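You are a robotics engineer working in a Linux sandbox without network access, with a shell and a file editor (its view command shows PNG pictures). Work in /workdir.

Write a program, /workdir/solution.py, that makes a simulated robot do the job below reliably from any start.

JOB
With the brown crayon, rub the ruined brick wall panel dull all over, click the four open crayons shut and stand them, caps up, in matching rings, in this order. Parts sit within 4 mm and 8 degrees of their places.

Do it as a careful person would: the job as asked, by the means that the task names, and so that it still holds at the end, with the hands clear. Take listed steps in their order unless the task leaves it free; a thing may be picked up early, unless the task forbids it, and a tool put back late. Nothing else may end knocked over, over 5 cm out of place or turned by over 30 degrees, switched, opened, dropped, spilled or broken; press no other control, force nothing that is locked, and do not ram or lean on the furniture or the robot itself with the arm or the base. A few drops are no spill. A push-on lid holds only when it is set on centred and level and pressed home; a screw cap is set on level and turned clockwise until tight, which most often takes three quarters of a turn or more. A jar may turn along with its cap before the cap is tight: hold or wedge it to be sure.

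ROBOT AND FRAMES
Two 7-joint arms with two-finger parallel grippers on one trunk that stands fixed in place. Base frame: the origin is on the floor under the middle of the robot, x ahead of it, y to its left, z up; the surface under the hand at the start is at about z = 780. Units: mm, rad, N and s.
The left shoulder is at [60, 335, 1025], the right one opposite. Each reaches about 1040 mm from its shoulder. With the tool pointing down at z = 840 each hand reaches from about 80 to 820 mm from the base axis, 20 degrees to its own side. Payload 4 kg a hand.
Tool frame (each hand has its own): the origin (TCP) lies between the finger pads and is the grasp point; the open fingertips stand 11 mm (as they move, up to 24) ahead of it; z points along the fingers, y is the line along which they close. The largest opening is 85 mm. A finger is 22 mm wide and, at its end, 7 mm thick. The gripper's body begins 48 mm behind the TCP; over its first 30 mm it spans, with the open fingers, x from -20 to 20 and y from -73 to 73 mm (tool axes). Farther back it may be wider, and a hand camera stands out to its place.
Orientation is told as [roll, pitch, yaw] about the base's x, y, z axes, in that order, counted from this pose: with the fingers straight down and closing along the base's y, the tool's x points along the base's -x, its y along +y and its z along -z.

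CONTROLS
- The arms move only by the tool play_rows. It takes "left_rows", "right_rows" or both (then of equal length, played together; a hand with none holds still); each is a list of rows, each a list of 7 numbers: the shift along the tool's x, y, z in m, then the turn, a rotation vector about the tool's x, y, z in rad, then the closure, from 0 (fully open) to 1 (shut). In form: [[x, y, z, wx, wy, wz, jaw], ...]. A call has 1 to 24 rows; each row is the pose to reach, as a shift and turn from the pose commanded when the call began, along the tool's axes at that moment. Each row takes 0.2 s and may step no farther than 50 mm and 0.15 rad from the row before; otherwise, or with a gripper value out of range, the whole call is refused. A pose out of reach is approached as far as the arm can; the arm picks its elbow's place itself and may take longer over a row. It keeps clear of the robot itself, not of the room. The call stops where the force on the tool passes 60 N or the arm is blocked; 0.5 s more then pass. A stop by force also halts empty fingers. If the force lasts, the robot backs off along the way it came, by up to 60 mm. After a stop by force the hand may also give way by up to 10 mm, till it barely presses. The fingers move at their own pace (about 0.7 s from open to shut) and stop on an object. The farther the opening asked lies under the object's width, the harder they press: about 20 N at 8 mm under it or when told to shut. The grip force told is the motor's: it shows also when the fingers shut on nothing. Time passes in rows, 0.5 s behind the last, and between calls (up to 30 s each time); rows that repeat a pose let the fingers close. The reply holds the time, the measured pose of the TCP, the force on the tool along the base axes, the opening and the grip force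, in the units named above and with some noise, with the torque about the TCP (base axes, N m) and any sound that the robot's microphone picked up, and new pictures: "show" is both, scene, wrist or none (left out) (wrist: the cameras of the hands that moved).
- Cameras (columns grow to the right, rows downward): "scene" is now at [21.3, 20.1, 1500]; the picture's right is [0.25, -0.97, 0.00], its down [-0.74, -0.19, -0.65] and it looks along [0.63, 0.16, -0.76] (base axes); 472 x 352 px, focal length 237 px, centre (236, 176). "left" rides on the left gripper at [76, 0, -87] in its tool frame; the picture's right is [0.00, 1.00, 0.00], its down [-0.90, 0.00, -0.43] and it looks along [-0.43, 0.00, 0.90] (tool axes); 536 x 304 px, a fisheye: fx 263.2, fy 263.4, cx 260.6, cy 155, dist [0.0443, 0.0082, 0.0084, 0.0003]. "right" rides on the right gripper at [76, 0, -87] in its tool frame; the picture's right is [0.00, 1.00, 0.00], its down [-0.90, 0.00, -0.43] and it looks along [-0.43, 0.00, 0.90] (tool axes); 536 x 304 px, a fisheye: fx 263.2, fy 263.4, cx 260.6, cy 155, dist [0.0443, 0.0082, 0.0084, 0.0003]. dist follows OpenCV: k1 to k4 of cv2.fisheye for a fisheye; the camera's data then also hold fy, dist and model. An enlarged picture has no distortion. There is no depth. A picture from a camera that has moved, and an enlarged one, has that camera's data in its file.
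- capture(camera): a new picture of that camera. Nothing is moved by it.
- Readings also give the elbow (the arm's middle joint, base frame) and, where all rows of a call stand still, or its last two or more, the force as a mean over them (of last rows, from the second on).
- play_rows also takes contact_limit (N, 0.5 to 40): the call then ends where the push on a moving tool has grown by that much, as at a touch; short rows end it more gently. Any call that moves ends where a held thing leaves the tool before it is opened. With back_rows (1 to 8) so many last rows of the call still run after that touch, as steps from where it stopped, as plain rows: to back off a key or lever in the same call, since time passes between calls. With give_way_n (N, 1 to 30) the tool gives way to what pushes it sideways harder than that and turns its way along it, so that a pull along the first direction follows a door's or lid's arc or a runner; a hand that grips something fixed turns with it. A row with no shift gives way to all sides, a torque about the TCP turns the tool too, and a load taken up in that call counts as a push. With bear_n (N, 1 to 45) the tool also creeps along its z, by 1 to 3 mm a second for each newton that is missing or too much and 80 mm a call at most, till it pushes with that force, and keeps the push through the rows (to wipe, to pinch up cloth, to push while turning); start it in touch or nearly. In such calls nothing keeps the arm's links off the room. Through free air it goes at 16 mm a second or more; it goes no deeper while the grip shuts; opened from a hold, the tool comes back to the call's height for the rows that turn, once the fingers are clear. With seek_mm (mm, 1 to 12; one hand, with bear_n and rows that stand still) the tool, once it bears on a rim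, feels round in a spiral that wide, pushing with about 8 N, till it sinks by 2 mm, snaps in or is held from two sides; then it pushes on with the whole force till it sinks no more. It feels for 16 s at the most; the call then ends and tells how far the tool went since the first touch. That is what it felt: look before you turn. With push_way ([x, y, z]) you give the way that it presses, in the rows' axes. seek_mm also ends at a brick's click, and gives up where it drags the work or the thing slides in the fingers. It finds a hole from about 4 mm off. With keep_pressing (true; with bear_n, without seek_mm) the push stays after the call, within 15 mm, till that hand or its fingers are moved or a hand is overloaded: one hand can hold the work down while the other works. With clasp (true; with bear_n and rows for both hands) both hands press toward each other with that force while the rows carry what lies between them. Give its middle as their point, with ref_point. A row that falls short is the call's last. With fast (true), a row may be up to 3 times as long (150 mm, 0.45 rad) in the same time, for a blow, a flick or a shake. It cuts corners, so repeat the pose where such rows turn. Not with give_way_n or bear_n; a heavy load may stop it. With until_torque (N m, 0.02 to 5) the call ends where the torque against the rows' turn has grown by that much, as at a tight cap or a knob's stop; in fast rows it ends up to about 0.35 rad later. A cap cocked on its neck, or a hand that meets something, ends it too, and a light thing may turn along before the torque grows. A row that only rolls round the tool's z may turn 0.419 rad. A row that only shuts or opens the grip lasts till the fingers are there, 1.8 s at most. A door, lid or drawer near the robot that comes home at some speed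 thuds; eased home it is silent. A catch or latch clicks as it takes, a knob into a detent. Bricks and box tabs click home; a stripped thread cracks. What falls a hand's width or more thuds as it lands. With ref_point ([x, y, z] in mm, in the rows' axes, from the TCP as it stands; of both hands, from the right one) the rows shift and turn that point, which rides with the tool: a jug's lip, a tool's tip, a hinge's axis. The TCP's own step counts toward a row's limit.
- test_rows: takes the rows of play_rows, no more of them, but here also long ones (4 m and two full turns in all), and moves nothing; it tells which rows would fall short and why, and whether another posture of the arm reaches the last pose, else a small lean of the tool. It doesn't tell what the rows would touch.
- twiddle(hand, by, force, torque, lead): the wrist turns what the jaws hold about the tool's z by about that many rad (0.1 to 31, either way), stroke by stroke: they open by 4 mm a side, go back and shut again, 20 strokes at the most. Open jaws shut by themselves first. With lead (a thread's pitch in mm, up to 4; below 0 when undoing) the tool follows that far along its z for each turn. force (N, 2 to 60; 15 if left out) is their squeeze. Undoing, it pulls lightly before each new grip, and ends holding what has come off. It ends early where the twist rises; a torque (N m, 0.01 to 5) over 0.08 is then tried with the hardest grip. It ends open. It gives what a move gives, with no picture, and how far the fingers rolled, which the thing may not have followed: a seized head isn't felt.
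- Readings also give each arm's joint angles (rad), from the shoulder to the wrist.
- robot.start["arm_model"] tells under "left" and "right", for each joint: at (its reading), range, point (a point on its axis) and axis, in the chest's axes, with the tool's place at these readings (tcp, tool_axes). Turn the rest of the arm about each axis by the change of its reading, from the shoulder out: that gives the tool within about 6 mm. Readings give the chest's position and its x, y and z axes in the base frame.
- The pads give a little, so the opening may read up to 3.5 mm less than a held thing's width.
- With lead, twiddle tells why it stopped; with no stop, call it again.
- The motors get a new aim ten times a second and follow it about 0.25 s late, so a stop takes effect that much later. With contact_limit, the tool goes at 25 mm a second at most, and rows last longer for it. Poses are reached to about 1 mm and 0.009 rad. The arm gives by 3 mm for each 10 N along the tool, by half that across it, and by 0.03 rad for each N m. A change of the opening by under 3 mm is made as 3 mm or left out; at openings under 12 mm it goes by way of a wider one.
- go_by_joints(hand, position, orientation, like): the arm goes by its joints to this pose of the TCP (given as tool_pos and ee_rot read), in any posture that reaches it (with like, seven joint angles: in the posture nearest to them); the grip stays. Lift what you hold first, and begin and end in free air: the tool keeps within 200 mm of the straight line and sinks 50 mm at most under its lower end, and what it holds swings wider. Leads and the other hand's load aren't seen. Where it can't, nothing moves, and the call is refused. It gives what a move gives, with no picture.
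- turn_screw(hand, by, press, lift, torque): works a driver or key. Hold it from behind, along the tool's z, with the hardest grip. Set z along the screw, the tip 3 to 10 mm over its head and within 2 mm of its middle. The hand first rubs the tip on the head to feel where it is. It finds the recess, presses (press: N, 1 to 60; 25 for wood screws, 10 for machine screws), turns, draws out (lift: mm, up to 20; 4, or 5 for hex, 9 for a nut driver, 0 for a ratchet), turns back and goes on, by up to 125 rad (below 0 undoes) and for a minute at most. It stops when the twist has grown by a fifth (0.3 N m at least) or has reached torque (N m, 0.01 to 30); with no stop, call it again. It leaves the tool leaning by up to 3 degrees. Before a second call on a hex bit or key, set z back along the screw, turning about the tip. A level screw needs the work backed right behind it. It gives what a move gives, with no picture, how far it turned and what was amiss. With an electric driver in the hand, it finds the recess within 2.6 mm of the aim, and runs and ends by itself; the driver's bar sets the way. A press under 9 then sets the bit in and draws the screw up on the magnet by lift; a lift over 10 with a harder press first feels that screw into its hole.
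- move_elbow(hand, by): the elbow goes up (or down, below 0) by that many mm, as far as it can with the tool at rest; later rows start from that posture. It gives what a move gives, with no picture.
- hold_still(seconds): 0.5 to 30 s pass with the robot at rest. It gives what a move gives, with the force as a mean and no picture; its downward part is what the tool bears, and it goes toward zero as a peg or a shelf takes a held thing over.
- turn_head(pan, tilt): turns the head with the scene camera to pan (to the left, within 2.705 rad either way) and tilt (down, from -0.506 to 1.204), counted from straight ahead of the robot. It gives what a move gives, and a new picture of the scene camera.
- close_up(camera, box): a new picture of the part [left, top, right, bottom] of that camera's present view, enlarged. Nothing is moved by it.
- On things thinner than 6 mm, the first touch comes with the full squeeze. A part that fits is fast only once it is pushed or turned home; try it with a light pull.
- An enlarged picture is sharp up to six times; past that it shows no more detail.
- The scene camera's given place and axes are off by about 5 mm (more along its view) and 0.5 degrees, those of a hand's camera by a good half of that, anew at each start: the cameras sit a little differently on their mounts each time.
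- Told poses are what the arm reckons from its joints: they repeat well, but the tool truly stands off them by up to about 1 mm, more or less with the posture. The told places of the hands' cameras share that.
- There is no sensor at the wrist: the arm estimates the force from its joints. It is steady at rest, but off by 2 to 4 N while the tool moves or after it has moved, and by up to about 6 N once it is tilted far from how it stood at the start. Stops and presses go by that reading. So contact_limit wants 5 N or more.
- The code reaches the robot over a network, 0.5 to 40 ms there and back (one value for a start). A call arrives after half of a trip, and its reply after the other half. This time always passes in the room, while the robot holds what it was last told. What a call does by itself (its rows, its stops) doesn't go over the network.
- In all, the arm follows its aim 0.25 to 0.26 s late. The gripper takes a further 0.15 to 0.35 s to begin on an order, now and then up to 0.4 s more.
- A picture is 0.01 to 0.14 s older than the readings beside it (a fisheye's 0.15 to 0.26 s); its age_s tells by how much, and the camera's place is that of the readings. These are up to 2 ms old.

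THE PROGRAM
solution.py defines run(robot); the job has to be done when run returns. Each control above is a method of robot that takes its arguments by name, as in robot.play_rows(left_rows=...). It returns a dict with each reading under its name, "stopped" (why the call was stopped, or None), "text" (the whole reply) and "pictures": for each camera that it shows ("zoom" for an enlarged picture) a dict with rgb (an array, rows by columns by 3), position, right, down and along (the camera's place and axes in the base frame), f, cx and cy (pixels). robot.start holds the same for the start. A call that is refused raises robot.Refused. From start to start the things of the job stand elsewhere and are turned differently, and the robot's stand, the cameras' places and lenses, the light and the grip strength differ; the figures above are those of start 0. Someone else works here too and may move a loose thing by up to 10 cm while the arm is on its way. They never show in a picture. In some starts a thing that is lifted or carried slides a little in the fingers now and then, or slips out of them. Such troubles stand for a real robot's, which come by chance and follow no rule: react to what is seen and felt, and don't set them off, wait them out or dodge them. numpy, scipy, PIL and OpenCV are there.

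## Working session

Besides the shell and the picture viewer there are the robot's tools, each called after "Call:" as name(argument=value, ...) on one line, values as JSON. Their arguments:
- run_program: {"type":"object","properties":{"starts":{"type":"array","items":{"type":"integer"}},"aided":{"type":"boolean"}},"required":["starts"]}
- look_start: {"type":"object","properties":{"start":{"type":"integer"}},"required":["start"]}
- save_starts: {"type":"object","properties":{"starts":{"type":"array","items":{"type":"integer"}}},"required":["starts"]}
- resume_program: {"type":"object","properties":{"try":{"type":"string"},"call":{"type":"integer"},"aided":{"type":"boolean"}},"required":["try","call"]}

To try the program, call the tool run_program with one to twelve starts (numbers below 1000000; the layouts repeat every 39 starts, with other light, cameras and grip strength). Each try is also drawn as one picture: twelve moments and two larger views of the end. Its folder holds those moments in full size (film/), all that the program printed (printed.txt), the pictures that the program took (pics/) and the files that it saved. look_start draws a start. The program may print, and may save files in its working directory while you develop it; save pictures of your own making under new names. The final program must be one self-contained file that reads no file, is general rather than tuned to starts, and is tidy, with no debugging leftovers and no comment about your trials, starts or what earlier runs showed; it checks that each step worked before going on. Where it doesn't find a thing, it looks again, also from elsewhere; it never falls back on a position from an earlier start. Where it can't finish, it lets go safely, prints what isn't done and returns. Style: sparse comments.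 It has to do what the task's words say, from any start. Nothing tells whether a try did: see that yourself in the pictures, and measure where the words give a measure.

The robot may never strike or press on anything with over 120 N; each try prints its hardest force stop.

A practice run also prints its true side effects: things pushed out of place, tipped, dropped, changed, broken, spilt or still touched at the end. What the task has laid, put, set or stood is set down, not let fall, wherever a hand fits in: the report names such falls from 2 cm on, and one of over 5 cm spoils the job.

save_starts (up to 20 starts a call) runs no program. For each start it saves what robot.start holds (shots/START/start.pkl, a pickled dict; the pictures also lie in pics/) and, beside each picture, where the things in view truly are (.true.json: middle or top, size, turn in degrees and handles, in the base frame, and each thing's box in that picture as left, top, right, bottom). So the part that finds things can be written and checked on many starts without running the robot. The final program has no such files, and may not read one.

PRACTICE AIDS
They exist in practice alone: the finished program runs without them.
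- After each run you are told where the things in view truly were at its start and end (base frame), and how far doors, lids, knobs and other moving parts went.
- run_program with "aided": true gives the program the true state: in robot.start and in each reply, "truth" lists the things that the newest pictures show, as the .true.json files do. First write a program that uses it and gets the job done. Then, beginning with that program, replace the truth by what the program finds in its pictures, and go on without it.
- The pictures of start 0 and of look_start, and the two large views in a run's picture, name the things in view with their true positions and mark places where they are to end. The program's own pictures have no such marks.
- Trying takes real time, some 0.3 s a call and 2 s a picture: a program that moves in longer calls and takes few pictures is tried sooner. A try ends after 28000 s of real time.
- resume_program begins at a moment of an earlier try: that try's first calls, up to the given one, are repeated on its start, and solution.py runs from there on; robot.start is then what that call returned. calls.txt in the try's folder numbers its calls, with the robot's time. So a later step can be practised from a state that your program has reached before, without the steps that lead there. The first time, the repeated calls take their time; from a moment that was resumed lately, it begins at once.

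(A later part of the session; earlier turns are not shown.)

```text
truly, at the start (base frame, mm): brown crayon middle [529.0, -104.0, 794.0], turned -128.0 degrees; ruined brick wall panel middle [664.0, -45.0, 790.0], turned -104.0 degrees; crayon stand middle [660.0, 195.0, 810.0], turned -90.0 degrees; red crayon middle [555.0, 165.0, 794.0], turned 0.0 degrees; green crayon middle [500.0, 165.0, 794.0], turned 0.0 degrees; yellow crayon middle [775.0, -170.0, 794.0], turned 0.0 degrees; red crayon cap middle [630.0, 90.0, 794.0], turned 90.0 degrees; brown crayon cap middle [630.0, -190.0, 806.0], turned -90.0 degrees; green crayon cap middle [515.0, 40.0, 794.0], turned 90.0 degrees; yellow crayon cap middle [700.0, -160.0, 794.0], turned 90.0 degrees; wet paste panel middle [520.0, -325.0, 782.0], turned -96.0 degrees; brown crayon twist knob middle [497.0, -144.0, 794.0], turned to 1260.0 degrees (shut 0.0, open 1260.0); green crayon twist knob middle [500.0, 217.0, 794.0], turned to 630.0 degrees (shut 0.0, open 1260.0); green crayon stick middle [500.0, 126.0, 794.0], slid to 14.0 (shut 0.0, open 28.0); brown crayon stick middle [563.0, -62.0, 794.0], slid to 28.0 (shut 0.0, open 28.0); heat tool switch middle [595.0, -541.0, 840.0], slid to 0.0 (shut 0.0, open 14.0)
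truly, at the end (base frame, mm): brown crayon middle [635.0, 171.0, 856.0], turned 5.0 degrees; ruined brick wall panel middle [664.0, -45.0, 790.0], turned -104.0 degrees; crayon stand middle [660.0, 195.0, 810.0], turned -90.0 degrees; red crayon middle [634.0, 220.0, 856.0], turned 38.0 degrees; green crayon middle [685.0, 220.0, 856.0], turned 94.0 degrees; yellow crayon middle [685.0, 171.0, 856.0], turned 96.0 degrees; red crayon cap middle [634.0, 220.0, 911.0], turned -106.0 degrees; brown crayon cap middle [635.0, 171.0, 911.0], turned 41.0 degrees; green crayon cap middle [685.0, 220.0, 911.0], turned -107.0 degrees; yellow crayon cap middle [685.0, 171.0, 911.0], turned -98.0 degrees; wet paste panel middle [520.0, -325.0, 782.0], turned -96.0 degrees; heat tool switch middle [595.0, -541.0, 840.0], slid to 0.0 (shut 0.0, open 14.0); heat tool middle [599.0, -524.0, 807.0], turned -102.0 degrees; glazed brick panel middle [525.0, 330.0, 782.0], turned -85.0 degrees; brown crayon stick middle [635.0, 171.0, 909.0], slid to 27.6 (shut 0.0, open 28.0); blank grey board middle [515.0, 480.0, 781.0], turned -93.0 degrees
truly, parts that move: brown crayon twist knob turns from 0 (shut) to 1260 (open) degrees: 1260 at the start, 1243.5 to 1260 on the way, 1243.5 at the end; green crayon twist knob turns from 0 (shut) to 1260 (open) degrees: 630 at the start, 630 to 630 on the way, 630 at the end; green crayon stick slides from 0 (shut) to 28 (open) mm: 14 at the start, 14 to 14 on the way, 14 at the end; brown crayon stick slides from 0 (shut) to 28 (open) mm: 28 at the start, 27.6 to 28 on the way, 27.6 at the end; heat tool switch slides from 0 (shut) to 14 (open) mm: 0 at the start, 0 to 0 on the way, 0 at the end; red crayon stick slides from 0 (shut) to 28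 (open) mm: 14 at the start, 14 to 14 on the way, 14 at the end; red crayon twist knob turns from 0 (shut) to 1260 (open) degrees: 630 at the start, 630 to 630 on the way, 630 at the end; yellow crayon twist knob turns from 0 (shut) to 1260 (open) degrees: 630 at the start, 629.9 to 630 on the way, 629.9 at the end
Trouble: the brown crayon slipped out of the fingers.
Trouble: the brown crayon slipped out of the fingers.
Done.

start 114: the program ran to its end; ended at 489 s after 238 calls; force stops 0; side effects: none; picture: runs/032_start114/film.png
truly, at the start (base frame, mm): brown crayon middle [529.0, -104.0, 794.0], turned -128.0 degrees; ruined brick wall panel middle [664.0, -45.0, 790.0], turned -104.0 degrees; crayon stand middle [660.0, 195.0, 810.0], turned -90.0 degrees; red crayon middle [555.0, 165.0, 794.0], turned 0.0 degrees; green crayon middle [500.0, 165.0, 794.0], turned 0.0 degrees; yellow crayon middle [775.0, -170.0, 794.0], turned 0.0 degrees; red crayon cap middle [630.0, 90.0, 794.0], turned 90.0 degrees; brown crayon cap middle [630.0, -190.0, 806.0], turned -90.0 degrees; green crayon cap middle [515.0, 40.0, 794.0], turned 90.0 degrees; yellow crayon cap middle [700.0, -160.0, 794.0], turned 90.0 degrees; green crayon stick middle [500.0, 126.0, 794.0], slid to 14.0 (shut 0.0, open 28.0); brown crayon twist knob middle [497.0, -144.0, 794.0], turned to 1260.0 degrees (shut 0.0, open 1260.0); red crayon stick middle [555.0, 126.0, 794.0], slid to 14.0 (shut 0.0, open 28.0); green crayon twist knob middle [500.0, 217.0, 794.0], turned to 630.0 degrees (shut 0.0, open 1260.0); red crayon twist knob middle [555.0, 217.0, 794.0], turned to 630.0 degrees (shut 0.0, open 1260.0); brown crayon stick middle [563.0, -62.0, 794.0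], slid to 28.0 (shut 0.0, open 28.0)
truly, at the end (base frame, mm): brown crayon middle [528.0, 6.0, 794.0], turned 90.0 degrees; ruined brick wall panel middle [664.0, -45.0, 790.0], turned -104.0 degrees; crayon stand middle [660.0, 195.0, 810.0], turned -90.0 degrees; red crayon middle [555.0, 165.0, 794.0], turned 0.0 degrees; green crayon middle [500.0, 165.0, 794.0], turned 0.0 degrees; yellow crayon middle [775.0, -170.0, 794.0], turned 0.0 degrees; red crayon cap middle [630.0, 90.0, 794.0], turned 90.0 degrees; brown crayon cap middle [630.0, -190.0, 806.0], turned -90.0 degrees; green crayon cap middle [515.0, 40.0, 794.0], turned -1.0 degrees; yellow crayon cap middle [700.0, -160.0, 794.0], turned 90.0 degrees; glazed brick panel middle [525.0, 330.0, 782.0], turned -85.0 degrees; green crayon twist knob middle [500.0, 217.0, 794.0], turned to 630.0 degrees (shut 0.0, open 1260.0); blank grey board middle [515.0, 480.0, 781.0], turned -93.0 degrees; red crayon twist knob middle [555.0, 217.0, 794.0], turned to 630.0 degrees (shut 0.0, open 1260.0); green crayon stick middle [500.0, 126.0, 794.0], slid to 14.0 (shut 0.0, open 28.0); backing board middle [620.0, 345.0, 781.0], turned -94.0 degrees
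truly, parts that move: green crayon stick slides from 0 (shut) to 28 (open) mm: 14 at the start, 14 to 14 on the way, 14 at the end; brown crayon twist knob turns from 0 (shut) to 1260 (open) degrees: 1260 at the start, 1256.5 to 1260 on the way, 1256.5 at the end; red crayon stick slides from 0 (shut) to 28 (open) mm: 14 at the start, 14 to 14 on the way, 14 at the end; green crayon twist knob turns from 0 (shut) to 1260 (open) degrees: 630 at the start, 630 to 630 on the way, 630 at the end; red crayon twist knob turns from 0 (shut) to 1260 (open) degrees: 630 at the start, 630 to 630 on the way, 630 at the end; brown crayon stick slides from 0 (shut) to 28 (open) mm: 28 at the start, 27.9 to 28 on the way, 27.9 at the end; heat tool switch slides from 0 (shut) to 14 (open) mm: 0 at the start, 0 to 0 on the way, 0 at the end; yellow crayon twist knob turns from 0 (shut) to 1260 (open) degrees: 630 at the start, 630 to 630 on the way, 630 at the end
Trouble: the brown crayon slipped out of the fingers.
Trouble: the fingers did not get round the brown crayon.
Trouble: the fingers did not get round the brown crayon.
Trouble: the fingers did not get round the brown crayon.
Trouble: the fingers did not get round the brown crayon.
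Trouble: the fingers did not get round the brown crayon.
Trouble: the fingers did not get round the brown crayon.
Not done: rubbing the left half of the panel, capping the brown crayon, capping the yellow crayon, capping the green crayon, capping the red crayon, standing the green crayon, standing the yellow crayon, standing the red crayon, standing the brown crayon.

start 115: the program ran to its end; ended at 1272 s after 604 calls; force stops 0; side effects: crayon green on the floor; picture: runs/032_start115/film.png
truly, at the start (base frame, mm): brown crayon middle [529.0, -104.0, 794.0], turned -128.0 degrees; ruined brick wall panel middle [664.0, -45.0, 790.0], turned -104.0 degrees; crayon stand middle [660.0, 195.0, 810.0], turned -90.0 degrees; red crayon middle [555.0, 165.0, 794.0], turned 0.0 degrees; green crayon middle [500.0, 165.0, 794.0], turned 0.0 degrees; yellow crayon middle [775.0, -170.0, 794.0], turned 0.0 degrees; red crayon cap middle [630.0, 90.0, 794.0], turned 90.0 degrees; brown crayon cap middle [630.0, -190.0, 806.0], turned -90.0 degrees; green crayon cap middle [515.0, 40.0, 794.0], turned 90.0 degrees; yellow crayon cap middle [700.0, -160.0, 794.0], turned 90.0 degrees; brown crayon twist knob middle [497.0, -144.0, 794.0], turned to 1260.0 degrees (shut 0.0, open 1260.0); wet paste panel middle [520.0, -325.0, 782.0], turned -96.0 degrees; green crayon stick middle [500.0, 126.0, 794.0], slid to 14.0 (shut 0.0, open 28.0); green crayon twist knob middle [500.0, 217.0, 794.0], turned to 630.0 degrees (shut 0.0, open 1260.0); red crayon stick middle [555.0, 126.0, 794.0], slid to 14.0 (shut 0.0, open 28.0); red crayon twist knob middle [555.0, 217.0, 794.0], turned to 630.0 degrees (shut 0.0, open 1260.0)
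truly, at the end (base frame, mm): brown crayon middle [371.0, 240.0, 787.0], turned 135.0 degrees; ruined brick wall panel middle [664.0, -45.0, 790.0], turned -104.0 degrees; crayon stand middle [660.0, 195.0, 810.0], turned -90.0 degrees; red crayon middle [555.0, 165.0, 794.0], turned 0.0 degrees; yellow crayon middle [360.0, 302.0, 787.0], turned 135.0 degrees; red crayon cap middle [630.0, 90.0, 794.0], turned 90.0 degrees; brown crayon cap middle [411.0, 279.0, 787.0], turned 135.0 degrees; green crayon cap middle [369.0, -130.0, 787.0], turned 0.0 degrees; yellow crayon cap middle [400.0, 341.0, 787.0], turned -45.0 degrees; wet paste panel middle [520.0, -325.0, 782.0], turned -96.0 degrees; red crayon stick middle [555.0, 126.0, 794.0], slid to 14.0 (shut 0.0, open 28.0); red crayon twist knob middle [555.0, 217.0, 794.0], turned to 630.0 degrees (shut 0.0, open 1260.0); heat tool switch middle [595.0, -541.0, 840.0], slid to 0.0 (shut 0.0, open 14.0); heat tool middle [599.0, -524.0, 807.0], turned -102.0 degrees; glass craft mat middle [646.0, 0.0, 783.0], turned -90.0 degrees; weathered brick panel middle [765.0, 160.0, 788.0], turned -86.0 degrees
truly, parts that move: brown crayon twist knob turns from 0 (shut) to 1260 (open) degrees: 1260 at the start, 1252.4 to 1260 on the way, 1253.1 at the end; green crayon stick slides from 0 (shut) to 28 (open) mm: 14 at the start, 14 to 14 on the way, 14 at the end; green crayon twist knob turns from 0 (shut) to 1260 (open) degrees: 630 at the start, 630 to 630 on the way, 630 at the end; red crayon stick slides from 0 (shut) to 28 (open) mm: 14 at the start, 14 to 14 on the way, 14 at the end; red crayon twist knob turns from 0 (shut) to 1260 (open) degrees: 630 at the start, 630 to 630 on the way, 630 at the end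; heat tool switch slides from 0 (shut) to 14 (open) mm: 0 at the start, 0 to 0 on the way, 0 at the end; brown crayon stick slides from 0 (shut) to 28 (open) mm: 28 at the start, 27.8 to 28 on the way, 27.8 at the end; yellow crayon twist knob turns from 0 (shut) to 1260 (open) degrees: 630 at the start, 630 to 630 on the way, 630 at the end
Trouble: the yellow cap slipped out of the fingers.
Trouble: the green crayon slipped out of the fingers.
Trouble: the green crayon is not to be seen.
Traceback (most recent call last):
  File "solution.py", line 1566, in play
    try: return _play(self, poses, **k)
                ~~~~~^^^^^^^^^^^^^^^^^^
  File "solution.py", line 733, in play
    reply = self.job.call('play_rows', **self.rows(part), **options)
  File "solution.py", line 1554, in call
    if self.readings['clock'] > 2600 or COUNT['look'] > 26 or COUNT['trouble'] > 9: raise SystemExit('dev budget')
                                                                                    ^^^^^^^^^^^^^^^^^^^^^^^^^^^^^^
SystemExit: dev budget

start 116: the program ran to its end; ended at 1467 s after 820 calls; force stops 0; side effects: none; picture: runs/032_start116/film.png
truly, at the start (base frame, mm): brown crayon middle [529.0, -104.0, 794.0], turned -128.0 degrees; ruined brick wall panel middle [664.0, -45.0, 790.0], turned -104.0 degrees; crayon stand middle [660.0, 195.0, 810.0], turned -90.0 degrees; red crayon middle [555.0, 165.0, 794.0], turned 0.0 degrees; green crayon middle [500.0, 165.0, 794.0], turned 0.0 degrees; yellow crayon middle [775.0, -170.0, 794.0], turned 0.0 degrees; red crayon cap middle [630.0, 90.0, 794.0], turned 90.0 degrees; brown crayon cap middle [630.0, -190.0, 806.0], turned -90.0 degrees; green crayon cap middle [515.0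, 40.0, 794.0], turned 90.0 degrees; yellow crayon cap middle [700.0, -160.0, 794.0], turned 90.0 degrees; green crayon stick middle [500.0, 126.0, 794.0], slid to 14.0 (shut 0.0, open 28.0); green crayon twist knob middle [500.0, 217.0, 794.0], turned to 630.0 degrees (shut 0.0, open 1260.0); brown crayon twist knob middle [497.0, -144.0, 794.0], turned to 1260.0 degrees (shut 0.0, open 1260.0); red crayon stick middle [555.0, 126.0, 794.0], slid to 14.0 (shut 0.0, open 28.0); red crayon twist knob middle [555.0, 217.0, 794.0], turned to 630.0 degrees (shut 0.0, open 1260.0); wet paste panel middle [520.0, -325.0, 782.0], turned -96.0 degrees
truly, at the end (base frame, mm): brown crayon middle [635.0, 172.0, 856.0], turned 7.0 degrees; ruined brick wall panel middle [664.0, -46.0, 790.0], turned -104.0 degrees; crayon stand middle [661.0, 196.0, 810.0], turned -91.0 degrees; red crayon middle [636.0, 221.0, 856.0], turned 96.0 degrees; green crayon middle [686.0, 220.0, 856.0], turned 94.0 degrees; yellow crayon middle [685.0, 171.0, 856.0], turned 0.0 degrees; red crayon cap middle [636.0, 221.0, 911.0], turned -103.0 degrees; brown crayon cap middle [635.0, 172.0, 911.0], turned 40.0 degrees; green crayon cap middle [686.0, 220.0, 911.0], turned -106.0 degrees; yellow crayon cap middle [685.0, 171.0, 911.0], turned -107.0 degrees; wet paste panel middle [520.0, -325.0, 782.0], turned -96.0 degrees; heat tool switch middle [595.0, -541.0, 840.0], slid to 0.0 (shut 0.0, open 14.0); heat tool middle [599.0, -524.0, 807.0], turned -102.0 degrees; red crayon stick middle [636.0, 221.0, 895.0], slid to 14.0 (shut 0.0, open 28.0); glazed brick panel middle [525.0, 330.0, 782.0], turned -85.0 degrees; brown crayon stick middle [635.0, 172.0, 909.0], slid to 27.7 (shut 0.0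, open 28.0)
truly, parts that move: green crayon stick slides from 0 (shut) to 28 (open) mm: 14 at the start, 14 to 14 on the way, 14 at the end; green crayon twist knob turns from 0 (shut) to 1260 (open) degrees: 630 at the start, 630 to 630 on the way, 630 at the end; brown crayon twist knob turns from 0 (shut) to 1260 (open) degrees: 1260 at the start, 1247.4 to 1260 on the way, 1247.4 at the end; red crayon stick slides from 0 (shut) to 28 (open) mm: 14 at the start, 14 to 14 on the way, 14 at the end; red crayon twist knob turns from 0 (shut) to 1260 (open) degrees: 630 at the start, 630 to 630 on the way, 630 at the end; heat tool switch slides from 0 (shut) to 14 (open) mm: 0 at the start, 0 to 0 on the way, 0 at the end; brown crayon stick slides from 0 (shut) to 28 (open) mm: 28 at the start, 27.7 to 28 on the way, 27.7 at the end; yellow crayon twist knob turns from 0 (shut) to 1260 (open) degrees: 630 at the start, 630 to 630 on the way, 630 at the end
Trouble: the yellow crayon slipped out of the fingers.
Trouble: the green cap slipped out of the fingers.
Done.

start 117: the program ran to its end; ended at 1447 s after 809 calls; force stops 0; side effects: none; picture: runs/032_start117/film.png
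truly, at the start (base frame, mm): brown crayon middle [530.0, -4.0, 794.0], turned -128.0 degrees; ruined brick wall panel middle [664.0, 55.0, 790.0], turned -104.0 degrees; crayon stand middle [660.0, 295.0, 810.0], turned -90.0 degrees; red crayon middle [555.0, 265.0, 794.0], turned 0.0 degrees; green crayon middle [500.0, 265.0, 794.0], turned 0.0 degrees; yellow crayon middle [775.0, -70.0, 794.0], turned 0.0 degrees; red crayon cap middle [630.0, 190.0, 794.0], turned 90.0 degrees; brown crayon cap middle [630.0, -90.0, 806.0], turned -90.0 degrees; green crayon cap middle [515.0, 140.0, 794.0], turned 90.0 degrees; yellow crayon cap middle [700.0, -60.0, 794.0], turned 90.0 degrees; brown crayon twist knob middle [497.0, -44.0, 794.0], turned to 1260.0 degrees (shut 0.0, open 1260.0); green crayon twist knob middle [500.0, 317.0, 794.0], turned to 630.0 degrees (shut 0.0, open 1260.0); green crayon stick middle [500.0, 226.0, 794.0], slid to 14.0 (shut 0.0, open 28.0); red crayon twist knob middle [555.0, 317.0, 794.0], turned to 630.0 degrees (shut 0.0, open 1260.0); wet paste panel middle [520.0, -225.0, 782.0], turned -96.0 degrees; red crayon stick middle [555.0, 226.0, 794.0], slid to 14.0 (shut 0.0, open 28.0)
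truly, at the end (base frame, mm): brown crayon middle [635.0, 272.0, 856.0], turned 35.0 degrees; ruined brick wall panel middle [664.0, 55.0, 790.0], turned -104.0 degrees; crayon stand middle [660.0, 296.0, 810.0], turned -91.0 degrees; red crayon middle [636.0, 321.0, 856.0], turned 95.0 degrees; green crayon middle [685.0, 321.0, 856.0], turned 96.0 degrees; yellow crayon middle [685.0, 271.0, 856.0], turned 95.0 degrees; red crayon cap middle [636.0, 321.0, 911.0], turned -105.0 degrees; brown crayon cap middle [635.0, 272.0, 911.0], turned 32.0 degrees; green crayon cap middle [685.0, 321.0, 911.0], turned -104.0 degrees; yellow crayon cap middle [685.0, 271.0, 911.0], turned -94.0 degrees; wet paste panel middle [520.0, -225.0, 782.0], turned -96.0 degrees; heat tool switch middle [596.0, -441.0, 840.0], slid to 0.0 (shut 0.0, open 14.0); heat tool middle [599.0, -424.0, 807.0], turned -102.0 degrees; brown crayon stick middle [635.0, 272.0, 908.0], slid to 27.3 (shut 0.0, open 28.0); red crayon stick middle [636.0, 321.0, 895.0], slid to 14.0 (shut 0.0, open 28.0); glazed brick panel middle [525.0, 430.0, 782.0], turned -85.0 degrees
truly, parts that move: brown crayon twist knob turns from 0 (shut) to 1260 (open) degrees: 1260 at the start, 1228.4 to 1260 on the way, 1228.4 at the end; green crayon twist knob turns from 0 (shut) to 1260 (open) degrees: 630 at the start, 630 to 630 on the way, 630 at the end; green crayon stick slides from 0 (shut) to 28 (open) mm: 14 at the start, 14 to 14 on the way, 14 at the end; red crayon twist knob turns from 0 (shut) to 1260 (open) degrees: 630 at the start, 630 to 630 on the way, 630 at the end; red crayon stick slides from 0 (shut) to 28 (open) mm: 14 at the start, 14 to 14 on the way, 14 at the end; heat tool switch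 slides from 0 (shut) to 14 (open) mm: 0 at the start, 0 to 0 on the way, 0 at the end; brown crayon stick slides from 0 (shut) to 28 (open) mm: 28 at the start, 27.3 to 28 on the way, 27.3 at the end; yellow crayon twist knob turns from 0 (shut) to 1260 (open) degrees: 630 at the start, 630 to 630 on the way, 630 at the end
Trouble: the brown crayon slipped out of the fingers.
Trouble: the brown crayon slipped out of the fingers.
Done.

start 118: the program ran to its end; ended at 1389 s after 766 calls; force stops 0; side effects: none; picture: runs/032_start118/film.png
truly, at the start (base frame, mm): brown crayon middle [530.0, -53.0, 794.0], turned -128.0 degrees; ruined brick wall panel middle [664.0, 5.0, 790.0], turned -104.0 degrees; crayon stand middle [660.0, 245.0, 810.0], turned -90.0 degrees; red crayon middle [555.0, 215.0, 794.0], turned 0.0 degrees; green crayon middle [500.0, 215.0, 794.0], turned 0.0 degrees; yellow crayon middle [775.0, -120.0, 794.0], turned 0.0 degrees; red crayon cap middle [630.0, 140.0, 794.0], turned 90.0 degrees; brown crayon cap middle [630.0, -140.0, 806.0], turned -90.0 degrees; green crayon cap middle [515.0, 90.0, 794.0], turned 90.0 degrees; yellow crayon cap middle [700.0, -110.0, 794.0], turned 90.0 degrees; brown crayon twist knob middle [497.0, -94.0, 794.0], turned to 1260.0 degrees (shut 0.0, open 1260.0); wet paste panel middle [520.0, -275.0, 782.0], turned -96.0 degrees; green crayon stick middle [500.0, 176.0, 794.0], slid to 14.0 (shut 0.0, open 28.0); green crayon twist knob middle [500.0, 267.0, 794.0], turned to 630.0 degrees (shut 0.0, open 1260.0); red crayon stick middle [555.0, 176.0, 794.0], slid to 14.0 (shut 0.0, open 28.0); brown crayon stick middle [563.0, -12.0, 794.0], slid to 28.0 (shut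 0.0, open 28.0)
truly, at the end (base frame, mm): brown crayon middle [635.0, 221.0, 856.0], turned 10.0 degrees; ruined brick wall panel middle [664.0, 5.0, 790.0], turned -104.0 degrees; crayon stand middle [660.0, 245.0, 810.0], turned -90.0 degrees; red crayon middle [636.0, 270.0, 856.0], turned 94.0 degrees; green crayon middle [684.0, 270.0, 856.0], turned 93.0 degrees; yellow crayon middle [685.0, 220.0, 856.0], turned 95.0 degrees; red crayon cap middle [636.0, 270.0, 911.0], turned -106.0 degrees; brown crayon cap middle [635.0, 221.0, 911.0], turned 47.0 degrees; green crayon cap middle [684.0, 270.0, 911.0], turned -105.0 degrees; yellow crayon cap middle [685.0, 220.0, 911.0], turned -106.0 degrees; wet paste panel middle [520.0, -275.0, 782.0], turned -96.0 degrees; heat tool switch middle [596.0, -491.0, 840.0], slid to 0.0 (shut 0.0, open 14.0); heat tool middle [599.0, -474.0, 807.0], turned -102.0 degrees; red crayon stick middle [636.0, 270.0, 895.0], slid to 14.0 (shut 0.0, open 28.0); brown crayon stick middle [635.0, 221.0, 909.0], slid to 27.8 (shut 0.0, open 28.0); glazed brick panel middle [525.0, 380.0, 782.0], turned -85.0 degrees
truly, parts that move: brown crayon twist knob turns from 0 (shut) to 1260 (open) degrees: 1260 at the start, 1252.5 to 1260 on the way, 1252.5 at the end; green crayon stick slides from 0 (shut) to 28 (open) mm: 14 at the start, 14 to 14 on the way, 14 at the end; green crayon twist knob turns from 0 (shut) to 1260 (open) degrees: 630 at the start, 630 to 630 on the way, 630 at the end; red crayon stick slides from 0 (shut) to 28 (open) mm: 14 at the start, 14 to 14 on the way, 14 at the end; brown crayon stick slides from 0 (shut) to 28 (open) mm: 28 at the start, 27.8 to 28 on the way, 27.8 at the end; heat tool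 switch slides from 0 (shut) to 14 (open) mm: 0 at the start, 0 to 0 on the way, 0 at the end; red crayon twist knob turns from 0 (shut) to 1260 (open) degrees: 630 at the start, 630 to 630 on the way, 630 at the end; yellow crayon twist knob turns from 0 (shut) to 1260 (open) degrees: 630 at the start, 630 to 630 on the way, 630 at the end
Trouble: the green cap slipped out of the fingers.
Trouble: the red cap slipped out of the fingers.
Done.

start 119: the program ran to its end; ended at 756 s after 423 calls; force stops 0; side effects: none; picture: runs/032_start119/film.png
truly, at the start (base frame, mm): brown crayon middle [579.0, -204.0, 794.0], turned -128.0 degrees; ruined brick wall panel middle [713.0, -145.0, 790.0], turned -104.0 degrees; crayon stand middle [710.0, 95.0, 810.0], turned -90.0 degrees; red crayon middle [605.0, 65.0, 794.0], turned 0.0 degrees; green crayon middle [550.0, 65.0, 794.0], turned 0.0 degrees; yellow crayon middle [825.0, -270.0, 794.0], turned 0.0 degrees; red crayon cap middle [680.0, -10.0, 794.0], turned 90.0 degrees; brown crayon cap middle [680.0, -290.0, 806.0], turned -90.0 degrees; green crayon cap middle [565.0, -60.0, 794.0], turned 90.0 degrees; yellow crayon cap middle [750.0, -260.0, 794.0], turned 90.0 degrees; green crayon twist knob middle [550.0, 117.0, 794.0], turned to 630.0 degrees (shut 0.0, open 1260.0); green crayon stick middle [550.0, 26.0, 794.0], slid to 14.0 (shut 0.0, open 28.0); red crayon twist knob middle [605.0, 117.0, 794.0], turned to 630.0 degrees (shut 0.0, open 1260.0); glazed brick panel middle [575.0, 230.0, 782.0], turned -85.0 degrees; brown crayon twist knob middle [547.0, -244.0, 794.0], turned to 1260.0 degrees (shut 0.0, open 1260.0); backing board middle [670.0, 245.0, 781.0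], turned -94.0 degrees
truly, at the end (base frame, mm): brown crayon middle [369.0, 50.0, 787.0], turned 89.0 degrees; ruined brick wall panel middle [714.0, -145.0, 790.0], turned -104.0 degrees; crayon stand middle [710.0, 95.0, 810.0], turned -90.0 degrees; red crayon middle [605.0, 65.0, 794.0], turned 0.0 degrees; green crayon middle [550.0, 65.0, 794.0], turned 0.0 degrees; yellow crayon middle [825.0, -270.0, 794.0], turned 0.0 degrees; red crayon cap middle [680.0, -10.0, 794.0], turned 90.0 degrees; brown crayon cap middle [680.0, -290.0, 806.0], turned -90.0 degrees; green crayon cap middle [565.0, -60.0, 794.0], turned 90.0 degrees; yellow crayon cap middle [750.0, -260.0, 794.0], turned 90.0 degrees; blank grey board middle [565.0, 380.0, 781.0], turned -93.0 degrees; wet paste panel middle [570.0, -425.0, 782.0], turned -96.0 degrees; glazed brick panel middle [575.0, 230.0, 782.0], turned -85.0 degrees; paste spreader middle [575.0, 500.0, 784.0], turned -12.0 degrees; green crayon twist knob middle [550.0, 117.0, 794.0], turned to 630.0 degrees (shut 0.0, open 1260.0)
truly, parts that move: green crayon twist knob turns from 0 (shut) to 1260 (open) degrees: 630 at the start, 630 to 630 on the way, 630 at the end; green crayon stick slides from 0 (shut) to 28 (open) mm: 14 at the start, 14 to 14 on the way, 14 at the end; red crayon twist knob turns from 0 (shut) to 1260 (open) degrees: 630 at the start, 630 to 630 on the way, 630 at the end; brown crayon twist knob turns from 0 (shut) to 1260 (open) degrees: 1260 at the start, 1244 to 1260 on the way, 1244 at the end; red crayon stick slides from 0 (shut) to 28 (open) mm: 14 at the start, 14 to 14 on the way, 14 at the end; brown crayon stick slides from 0 (shut) to 28 (open) mm: 28 at the start, 27.6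 to 28 on the way, 27.6 at the end; white crayon twist knob turns from 0 (shut) to 1260 (open) degrees: 630 at the start, 630 to 630 on the way, 630 at the end; yellow crayon twist knob turns from 0 (shut) to 1260 (open) degrees: 630 at the start, 630 to 630 on the way, 630 at the end
Trouble: the brown crayon slipped out of the fingers.
Trouble: the brown crayon slipped out of the fingers.
Trouble: the brown cap is out of reach.
Trouble: the brown cap is out of reach.
Trouble: the brown cap is out of reach.
Trouble: the brown cap is out of reach.
Trouble: the brown cap is out of reach.
Trouble: the brown cap is out of reach.
Not done: capping the brown crayon, capping the yellow crayon, capping the green crayon, capping the red crayon, standing the green crayon, standing the yellow crayon, standing the red crayon, standing the brown crayon.

start 120: the program ran to its end; ended at 1513 s after 848 calls; force stops 0; side effects: none; picture: runs/032_start120/film.png
truly, at the start (base frame, mm): brown crayon middle [529.0, -154.0, 794.0], turned -128.0 degrees; ruined brick wall panel middle [663.0, -95.0, 790.0], turned -104.0 degrees; crayon stand middle [660.0, 145.0, 810.0], turned -90.0 degrees; red crayon middle [555.0, 115.0, 794.0], turned 0.0 degrees; green crayon middle [500.0, 115.0, 794.0], turned 0.0 degrees; yellow crayon middle [775.0, -220.0, 794.0], turned 0.0 degrees; red crayon cap middle [630.0, 40.0, 794.0], turned 90.0 degrees; brown crayon cap middle [630.0, -240.0, 806.0], turned -90.0 degrees; green crayon cap middle [515.0, -10.0, 794.0], turned 90.0 degrees; yellow crayon cap middle [700.0, -210.0, 794.0], turned 90.0 degrees; brown crayon twist knob middle [497.0, -194.0, 794.0], turned to 1260.0 degrees (shut 0.0, open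 1260.0); green crayon stick middle [500.0, 76.0, 794.0], slid to 14.0 (shut 0.0, open 28.0); green crayon twist knob middle [500.0, 167.0, 794.0], turned to 630.0 degrees (shut 0.0, open 1260.0); wet paste panel middle [520.0, -375.0, 782.0], turned -96.0 degrees; red crayon stick middle [555.0, 76.0, 794.0], slid to 14.0 (shut 0.0, open 28.0); brown crayon stick middle [563.0, -112.0, 794.0], slid to 28.0 (shut 0.0, open 28.0)
truly, at the end (base frame, mm): brown crayon middle [635.0, 122.0, 856.0], turned 71.0 degrees; ruined brick wall panel middle [664.0, -95.0, 790.0], turned -104.0 degrees; crayon stand middle [660.0, 147.0, 810.0], turned -88.0 degrees; red crayon middle [634.0, 172.0, 856.0], turned 96.0 degrees; green crayon middle [684.0, 173.0, 856.0], turned 94.0 degrees; yellow crayon middle [685.0, 122.0, 856.0], turned 67.0 degrees; red crayon cap middle [634.0, 172.0, 911.0], turned -102.0 degrees; brown crayon cap middle [635.0, 122.0, 911.0], turned 49.0 degrees; green crayon cap middle [684.0, 173.0, 911.0], turned -105.0 degrees; yellow crayon cap middle [685.0, 122.0, 911.0], turned -98.0 degrees; wet paste panel middle [520.0, -375.0, 782.0], turned -96.0 degrees; glazed brick panel middle [525.0, 280.0, 782.0], turned -85.0 degrees; blank grey board middle [515.0, 430.0, 781.0], turned -93.0 degrees; red crayon stick middle [634.0, 172.0, 895.0], slid to 14.0 (shut 0.0, open 28.0); heat tool switch middle [595.0, -591.0, 840.0], slid to 0.0 (shut 0.0, open 14.0); heat tool middle [599.0, -574.0, 807.0], turned -102.0 degrees
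truly, parts that move: brown crayon twist knob turns from 0 (shut) to 1260 (open) degrees: 1260 at the start, 1229.4 to 1260 on the way, 1229.4 at the end; green crayon stick slides from 0 (shut) to 28 (open) mm: 14 at the start, 14 to 14 on the way, 14 at the end; green crayon twist knob turns from 0 (shut) to 1260 (open) degrees: 630 at the start, 630 to 630 on the way, 630 at the end; red crayon stick slides from 0 (shut) to 28 (open) mm: 14 at the start, 14 to 14 on the way, 14 at the end; brown crayon stick slides from 0 (shut) to 28 (open) mm: 28 at the start, 27.3 to 28 on the way, 27.3 at the end; heat tool switch slides from 0 (shut) to 14 (open) mm: 0 at the start, 0 to 0 on the way, 0 at the end; red crayon twist knob turns from 0 (shut) to 1260 (open) degrees: 630 at the start, 630 to 630 on the way, 630 at the end; yellow crayon twist knob turns from 0 (shut) to 1260 (open) degrees: 630 at the start, 630 to 630 on the way, 630 at the end
Trouble: the brown crayon slipped out of the fingers.
Trouble: the green cap slipped out of the fingers.
Done.

start 121: the program ran to its end; ended at 1498 s after 819 calls; force stops 0; side effects: none; picture: runs/032_start121/film.png
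truly, at the start (base frame, mm): brown crayon middle [529.0, -204.0, 794.0], turned -128.0 degrees; ruined brick wall panel middle [663.0, -145.0, 790.0], turned -104.0 degrees; crayon stand middle [660.0, 95.0, 810.0], turned -90.0 degrees; red crayon middle [555.0, 65.0, 794.0], turned 0.0 degrees; green crayon middle [500.0, 65.0, 794.0], turned 0.0 degrees; yellow crayon middle [775.0, -270.0, 794.0], turned 0.0 degrees; red crayon cap middle [630.0, -10.0, 794.0], turned 90.0 degrees; brown crayon cap middle [630.0, -290.0, 806.0], turned -90.0 degrees; green crayon cap middle [515.0, -60.0, 794.0], turned 90.0 degrees; yellow crayon cap middle [700.0, -260.0, 794.0], turned 90.0 degrees; wet paste panel middle [520.0, -425.0, 782.0], turned -96.0 degrees; heat tool switch middle [595.0, -641.0, 840.0], slid to 0.0 (shut 0.0, open 14.0); green crayon twist knob middle [500.0, 117.0, 794.0], turned to 630.0 degrees (shut 0.0, open 1260.0); green crayon stick middle [500.0, 26.0, 794.0], slid to 14.0 (shut 0.0, open 28.0); red crayon twist knob middle [555.0, 117.0, 794.0], turned to 630.0 degrees (shut 0.0, open 1260.0); red crayon stick middle [555.0, 26.0, 794.0], slid to 14.0 (shut 0.0, open 28.0)
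truly, at the end (base frame, mm): brown crayon middle [635.0, 72.0, 856.0], turned 8.0 degrees; ruined brick wall panel middle [664.0, -146.0, 790.0], turned -104.0 degrees; crayon stand middle [660.0, 96.0, 810.0], turned -91.0 degrees; red crayon middle [635.0, 121.0, 856.0], turned 95.0 degrees; green crayon middle [686.0, 120.0, 856.0], turned 96.0 degrees; yellow crayon middle [686.0, 70.0, 856.0], turned 93.0 degrees; red crayon cap middle [635.0, 121.0, 911.0], turned -105.0 degrees; brown crayon cap middle [635.0, 72.0, 911.0], turned 50.0 degrees; green crayon cap middle [686.0, 120.0, 911.0], turned 33.0 degrees; yellow crayon cap middle [686.0, 70.0, 911.0], turned -107.0 degrees; wet paste panel middle [520.0, -425.0, 782.0], turned -96.0 degrees; blank grey board middle [515.0, 380.0, 781.0], turned -93.0 degrees; glazed brick panel middle [525.0, 230.0, 782.0], turned -85.0 degrees; paste spreader middle [525.0, 500.0, 784.0], turned -12.0 degrees; blank grey board middle [605.0, 385.0, 781.0], turned -86.0 degrees; red crayon stick middle [635.0, 121.0, 895.0], slid to 14.0 (shut 0.0, open 28.0)
truly, parts that move: heat tool switch slides from 0 (shut) to 14 (open) mm: 0 at the start, 0 to 0 on the way, 0 at the end; green crayon twist knob turns from 0 (shut) to 1260 (open) degrees: 630 at the start, 630 to 630 on the way, 630 at the end; green crayon stick slides from 0 (shut) to 28 (open) mm: 14 at the start, 14 to 14 on the way, 14 at the end; red crayon twist knob turns from 0 (shut) to 1260 (open) degrees: 630 at the start, 630 to 630 on the way, 630 at the end; red crayon stick slides from 0 (shut) to 28 (open) mm: 14 at the start, 14 to 14 on the way, 14 at the end; brown crayon twist knob turns from 0 (shut) to 1260 (open) degrees: 1260 at the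 start, 1231 to 1260 on the way, 1231 at the end; brown crayon stick slides from 0 (shut) to 28 (open) mm: 28 at the start, 27.3 to 28 on the way, 27.4 at the end; white crayon twist knob turns from 0 (shut) to 1260 (open) degrees: 630 at the start, 630 to 630 on the way, 630 at the end
Trouble: the green cap slipped out of the fingers.
Trouble: the green cap slipped out of the fingers.
Done.
```

```bash
cd /workdir; for r in runs/032_*; do echo $r; grep -A400 "DROP" $r/dev.txt | grep "DROP\|note\|look.*False\|Trouble: [^s]*$" | cut -c1-170 | head -12; done
```

```text
runs/032_start110
[241 592s] DROP left brown crayon open [484.9  11.7 874.2] [-0.8  0.  -0.5] lay
[257 629s] note brown crayon open [502.2   6.1 793.5] 175 err [-2.2 -1.   0.5] axerr [-0.2  1.9  0. ]
[285 679s] DROP left brown crayon open [425.7   3.2 843.7] [-0.3 -0.9  0.2] cap
[304 712s] note brown crayon open [412.5   6.5 787.5] -112 err [-2.5 -0.5 -0.5] axerr [-0.1  0.2  0. ]
runs/032_start111
[133 333s] DROP right brown crayon open [409.1  39.2 868.2] [-1.  -0.  -0.2] lay
[142 349s] note brown crayon open [419.1  41.3 787.5] 180 err [-2.1 -1.7  2.5] axerr [-0.   1.4 -4. ]
[462 925s] DROP left green crayon open [449.3  77.3 828.4] [ 0. -1.  0.] cap
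[481 958s] note green crayon open [444.3  73.5 787.5] -84 err [-1.3 -0.5 -0.5] axerr [ 0.1 -0.2  0. ]
runs/032_start112
[355 776s] DROP right yellow cap cap [ 432.8 -296.2  819.9] [ 0.1  1.  -0. ] rest
[365 790s] note yellow cap cap [ 433.8 -297.   787.5] 80 err [ 1.3 -1.7  0.5] tilt 90/90 yaw 173.0
[378 810s] DROP right yellow cap cap [ 381.8 -323.8  819.8] [-0.4  0.9  0. ] rest
[387 821s] note yellow cap cap [ 374.1 -307.6  787.5] 114 err [ 0.5 -0.4  0.5] tilt 90/90 yaw -157.0
runs/032_start113
[154 365s] DROP left brown crayon open [372.3  88.7 859.8] [-1.  -0.1 -0.1] rest
[162 375s] note brown crayon open [370.8  89.5 787.5] -176 err [ 2.2 -0.5 -0.5] axerr [-0.2  0.2 -0. ]
[186 418s] DROP left brown crayon open [494.2 213.9 880.9] [-0.5 -0.4 -0.8] rub
[208 463s] note brown crayon open [505.4 281.3 787.5] -152 err [-0.4 -0.7  3.5] axerr [-0.4 -0.5 -0.6]
runs/032_start114
[131 328s] DROP right brown crayon open [504.3   8.6 876.7] [-0.8 -0.  -0.6] lay
[146 360s] note brown crayon open [529.5   8.2 793.5] -179 err [-2.7 -0.   0.5] axerr [ 0.2 -0.1 -0. ]
runs/032_start115
[376 795s] DROP right yellow cap cap [ 365.2 -333.2  821.5] [-0.5  0.8 -0. ] cap
[395 824s] note yellow cap cap [ 365.1 -333.1  787.5] 124 err [0.6 0.7 0.5] tilt 90/90 yaw 32.0
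[504 979s] DROP left green crayon open [411.4   9.5 833.8] [-0. -1.  0.] cap
runs/032_start116
[356 761s] DROP right yellow crayon open [ 649.  -103.1  824.3] [-0.5 -0.9 -0. ] lay
[365 775s] note yellow crayon open [651.5 -97.1 800.5] -119 err [-1.   0.  -0.5] axerr [ 0.1  0.1 -0. ]
[500 980s] DROP right green cap cap [ 366.3 -333.6  822.3] [-0.5  0.8 -0. ] cap
[519 1009s] note green cap cap [ 368.1 -332.3  787.5] 121 err [-2.  -0.   0.5] tilt 90/90 yaw -149.0
runs/032_start117
[44 96s] DROP right brown crayon open [501.3 -72.  860.3] [ 0.5  0.9 -0.2] rest
[53 110s] note brown crayon open [503.1 -74.7 793.5] 61 err [-0.  -1.3  0.5] axerr [-0.1  0.2  0. ]
[185 416s] DROP left brown crayon open [377.6 355.4 878.2] [-0.4 -0.6 -0.7] rub
[194 432s] note brown crayon open [398.  385.1 787.5] -122 err [-3.  -0.  -0.5] axerr [  9.2 -13.7 -40.5]
[311 701s] look right brown cap False sc 0.88 [630.5 -90.6 806. ] UP err [-0.8  0.1  0. ] tilt 0/0 yaw -90.0
runs/032_start118
[434 888s] DROP right green cap cap [ 369.  -132.5  819.5] [-1.  0.  0.] rest
[444 905s] note green cap cap [ 368.8 -134.8  787.5] 179 err [ 1.1 -1.6  0.5] tilt 90/90 yaw 80.0
[542 1049s] DROP right red cap cap [ 368.1 -156.5  819.9] [-1.   0.1 -0. ] rest
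[552 1064s] note red cap cap [ 367.3 -158.3  787.5] 169 err [ 1.8 -1.5  0.5] tilt 90/90 yaw -99.0
runs/032_start119
[56 133s] DROP right brown crayon open [ 465.4 -294.2  865.3] [ 0.1  0.9 -0.5] rest
[64 145s] note brown crayon open [ 464.1 -306.7  787.5] 85 err [ 1.6  1.2 -0.5] axerr [ 0.1  0.8 -0. ]
[196 450s] DROP left brown crayon open [512.1 175.1 881.8] [-0.5 -0.4 -0.8] rub
[205 466s] note brown crayon open [536.8 210.2 787.5] -147 err [-2.8  1.2  2.5] axerr [ 0.  -0.7 -4.6]
runs/032_start120
[86 161s] DROP right brown crayon open [ 659.6 -110.8  892.4] [-0. -0. -1.] rub
[104 195s] note brown crayon open [ 756.5 -157.9  793.5] -146 err [-2.   0.7  0.5] axerr [ 0.3 -0.2 -0. ]
[446 908s] look right yellow cap False sc 0.97 [ 706.2 -227.2  793.5] -86 err [-0.7 -0.3  0.5] tilt 90/90 yaw 3.0
[525 1022s] DROP right green cap cap [ 388.2 -115.7  819.1] [-1.  -0.2  0. ] lay
[536 1040s] note green cap cap [ 385.2 -116.2  787.5] -166 err [ 0.  -1.2  0.5] tilt 90/90 yaw 100.0
runs/032_start121
[474 975s] DROP right green cap cap [ 378.7 -267.2  826.9] [-0.3  0.9 -0. ] cap
[494 1007s] note green cap cap [ 402.8 -240.   787.5] 114 err [-0.1 -2.1  0.5] tilt 90/90 yaw -157.0
[507 1026s] DROP right green cap cap [ 374.6 -309.1  820.4] [-0.5  0.9 -0. ] rest
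[516 1037s] note green cap cap [ 371.5 -300.9  787.5] 119 err [ 0.5 -0.9  0.5] tilt 90/90 yaw -151.0
```

```bash
cd /workdir && grep -A22 "DROP" runs/032_start114/dev.txt | cut -c1-200; echo; grep -A25 "== cap brown" runs/032_start119/dev.txt | head -30 | cut -c1-260
```

```text
[131 328s] DROP right brown crayon open [504.3   8.6 876.7] [-0.8 -0.  -0.6] lay
[132 329s] heard thud
Trouble: the brown crayon slipped out of the fingers.
[133 331s] == let_go 
[135 333s] == rub left
[146 360s] note brown crayon open [529.5   8.2 793.5] -179 err [-2.7 -0.   0.5] axerr [ 0.2 -0.1 -0. ]
[151 375s] look left brown crayon True sc 0.93 [528.2   6.3 793.5] -179 err [-0.3  0.2  0.5] axerr [-0. -0.  0.]
[155 381s]   feel left True short [ 1.   0.5 21.1] z 823.1 F [ 0.4 -0.6 -0.3] [ 1.7 -0.8  0.4] 
[156 382s]   feel left True short [ 1.   0.5 21.1] z 823.1 F [ 1.7 -0.8  0.4] [1.8 0.2 0.4] 
[157 383s]   feel left True short [ 0.8  0.4 21.1] z 823.1 F [1.8 0.2 0.4] [ 2.1 -0.8  0.6] 
Trouble: the fingers did not get round the brown crayon.
[160 386s] == let_go 
[162 388s] == rub left
[166 393s] look left brown crayon True sc 0.93 [528.2   6.5 793.5] -179 err [-0.3  0.5  0.5] axerr [-0. -0. -0.]
[170 400s]   feel left True short [ 0.9 -0.5 21. ] z 823.0 F [ 0.   0.6 -0.8] [1.6 0.4 0.6] 
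[171 401s]   feel left True short [ 0.8 -0.3 20.9] z 822.9 F [1.6 0.4 0.6] [ 1.3 -0.7  0.6] 
[172 402s]   feel left True short [ 0.5 -0.1 21. ] z 823.0 F [ 1.3 -0.7  0.6] [ 0.8  0.2 -0.1] 
Trouble: the fingers did not get round the brown crayon.
[175 405s] == let_go 
[177 407s] == rub left
[181 412s] look left brown crayon True sc 0.93 [527.8   6.2 793.5] -180 err [0.2 0.3 0.5] axerr [-0.   0.2 -0. ]
[185 419s]   feel left True short [ 0.8 -0.3 22.1] z 824.1 F [ 1.1 -0.2  1.8] [ 0.3 -1.   2.2] 
[186 420s]   feel left True short [ 1.  -0.2 22. ] z 824.0 F [ 0.3 -1.   2.2] [ 2.  -0.2  1.6] 

[314 734s] == cap brown
[317 738s] noreach right hand would fall short: row 9, 10, 11 (row 9: joint 4 at its end (1 is at the shoulder); short by 48.0 mm and 0.052 rad; another posture of the a
[318 738s] noreach right hand would fall short: row 9, 10, 11 (row 9: joint 4 at its end (1 is at the shoulder); short by 52.0 mm and 0.07 rad; another posture of the ar
[319 738s] noreach right hand would fall short: row 9, 10, 11, 12 (row 9: joint 4 at its end (1 is at the shoulder); short by 47.0 mm and 0.0 rad; no clear posture reach
[320 738s] noreach right hand would fall short: row 9, 10, 11 (row 9: joint 4 at its end (1 is at the shoulder); short by 48.0 mm and 0.052 rad; another posture of the a
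[321 738s] noreach right hand would fall short: row 9, 10, 11 (row 9: joint 4 at its end (1 is at the shoulder); short by 48.0 mm and 0.052 rad; another posture of the a
[322 738s] noreach right hand would fall short: row 9, 10, 11 (row 9: joint 4 at its end (1 is at the shoulder); short by 48.0 mm and 0.035 rad; another posture of the a
[323 738s] noreach right hand would fall short: row 9, 10, 11 (row 9: joint 4 at its end (1 is at the shoulder); short by 48.0 mm and 0.035 rad; another posture of the a
[324 738s] noreach right hand would fall short: row 9, 10, 11 (row 9: joint 4 at its end (1 is at the shoulder); short by 48.0 mm and 0.017 rad; no clear posture reaches
[325 738s] noreach right hand would fall short: row 9, 10, 11 (row 9: joint 4 at its end (1 is at the shoulder); short by 48.0 mm and 0.017 rad; no clear posture reaches
[326 738s] noreach right hand would fall short: row 9, 10, 11, 12 (row 9: joint 4 at its end (1 is at the shoulder); short by 47.0 mm and 0.017 rad; no clear posture rea
[327 738s] noreach right hand would fall short: row 9, 10, 11, 12 (row 9: joint 4 at its end (1 is at the shoulder); short by 47.0 mm and 0.017 rad; no clear posture rea
[328 738s] noreach right hand would fall short: row 9, 10, 11, 12 (row 9: joint 4 at its end (1 is at the shoulder); short by 47.0 mm and 0.017 rad; no clear posture rea
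[329 738s] noreach right hand would fall short: row 9, 10, 11, 12 (row 9: joint 4 at its end (1 is at the shoulder); short by 47.0 mm and 0.017 rad; no clear posture rea
[330 738s] noreach right hand would fall short: row 9, 10, 11, 12 (row 9: joint 4 at its end (1 is at the shoulder); short by 47.0 mm and 0.0 rad; no clear posture reach
[331 738s] noreach right hand would fall short: row 9, 10, 11, 12 (row 9: joint 4 at its end (1 is at the shoulder); short by 47.0 mm and 0.0 rad; no clear posture reach
Trouble: the brown cap is out of reach.
[331 738s] == let_go 
[333 741s] == cap brown
[335 741s] noreach right hand would fall short: row 9, 10, 11 (row 9: joint 4 at its end (1 is at the shoulder); short by 52.0 mm and 0.052 rad; another posture of the a
[336 741s] noreach right hand would fall short: row 9, 10, 11 (row 9: joint 4 at its end (1 is at the shoulder); short by 54.0 mm and 0.087 rad; another posture of the a
[337 741s] noreach right hand would fall short: row 9, 10, 11, 12 (row 9: joint 4 at its end (1 is at the shoulder); short by 48.0 mm and 0.0 rad; no clear posture reach
[338 741s] noreach right hand would fall short: row 9, 10, 11 (row 9: joint 4 at its end (1 is at the shoulder); short by 52.0 mm and 0.052 rad; another posture of the a
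[339 741s] noreach right hand would fall short: row 9, 10, 11 (row 9: joint 4 at its end (1 is at the shoulder); short by 52.0 mm and 0.052 rad; another posture of the a
[340 741s] noreach right hand would fall short: row 9, 10, 11 (row 9: joint 4 at its end (1 is at the shoulder); short by 50.0 mm and 0.035 rad; another posture of the a
[341 741s] noreach right hand would fall short: row 9, 10, 11 (row 9: joint 4 at its end (1 is at the shoulder); short by 50.0 mm and 0.035 rad; another posture of the a
[342 741s] noreach right hand would fall short: row 9, 10, 11, 12 (row 9: joint 4 at its end (1 is at the shoulder); short by 48.0 mm and 0.035 rad; no clear posture rea
[343 741s] noreach right hand would fall short: row 9, 10, 11, 12 (row 9: joint 4 at its end (1 is at the shoulder); short by 48.0 mm and 0.035 rad; no clear posture rea
[344 741s] noreach right hand would fall short: row 9, 10, 11, 12 (row 9: joint 4 at its end (1 is at the shoulder); short by 48.0 mm and 0.035 rad; no clear posture rea
[345 741s] noreach right hand would fall short: row 9, 10, 11, 12 (row 9: joint 4 at its end (1 is at the shoulder); short by 48.0 mm and 0.035 rad; no clear posture rea
```

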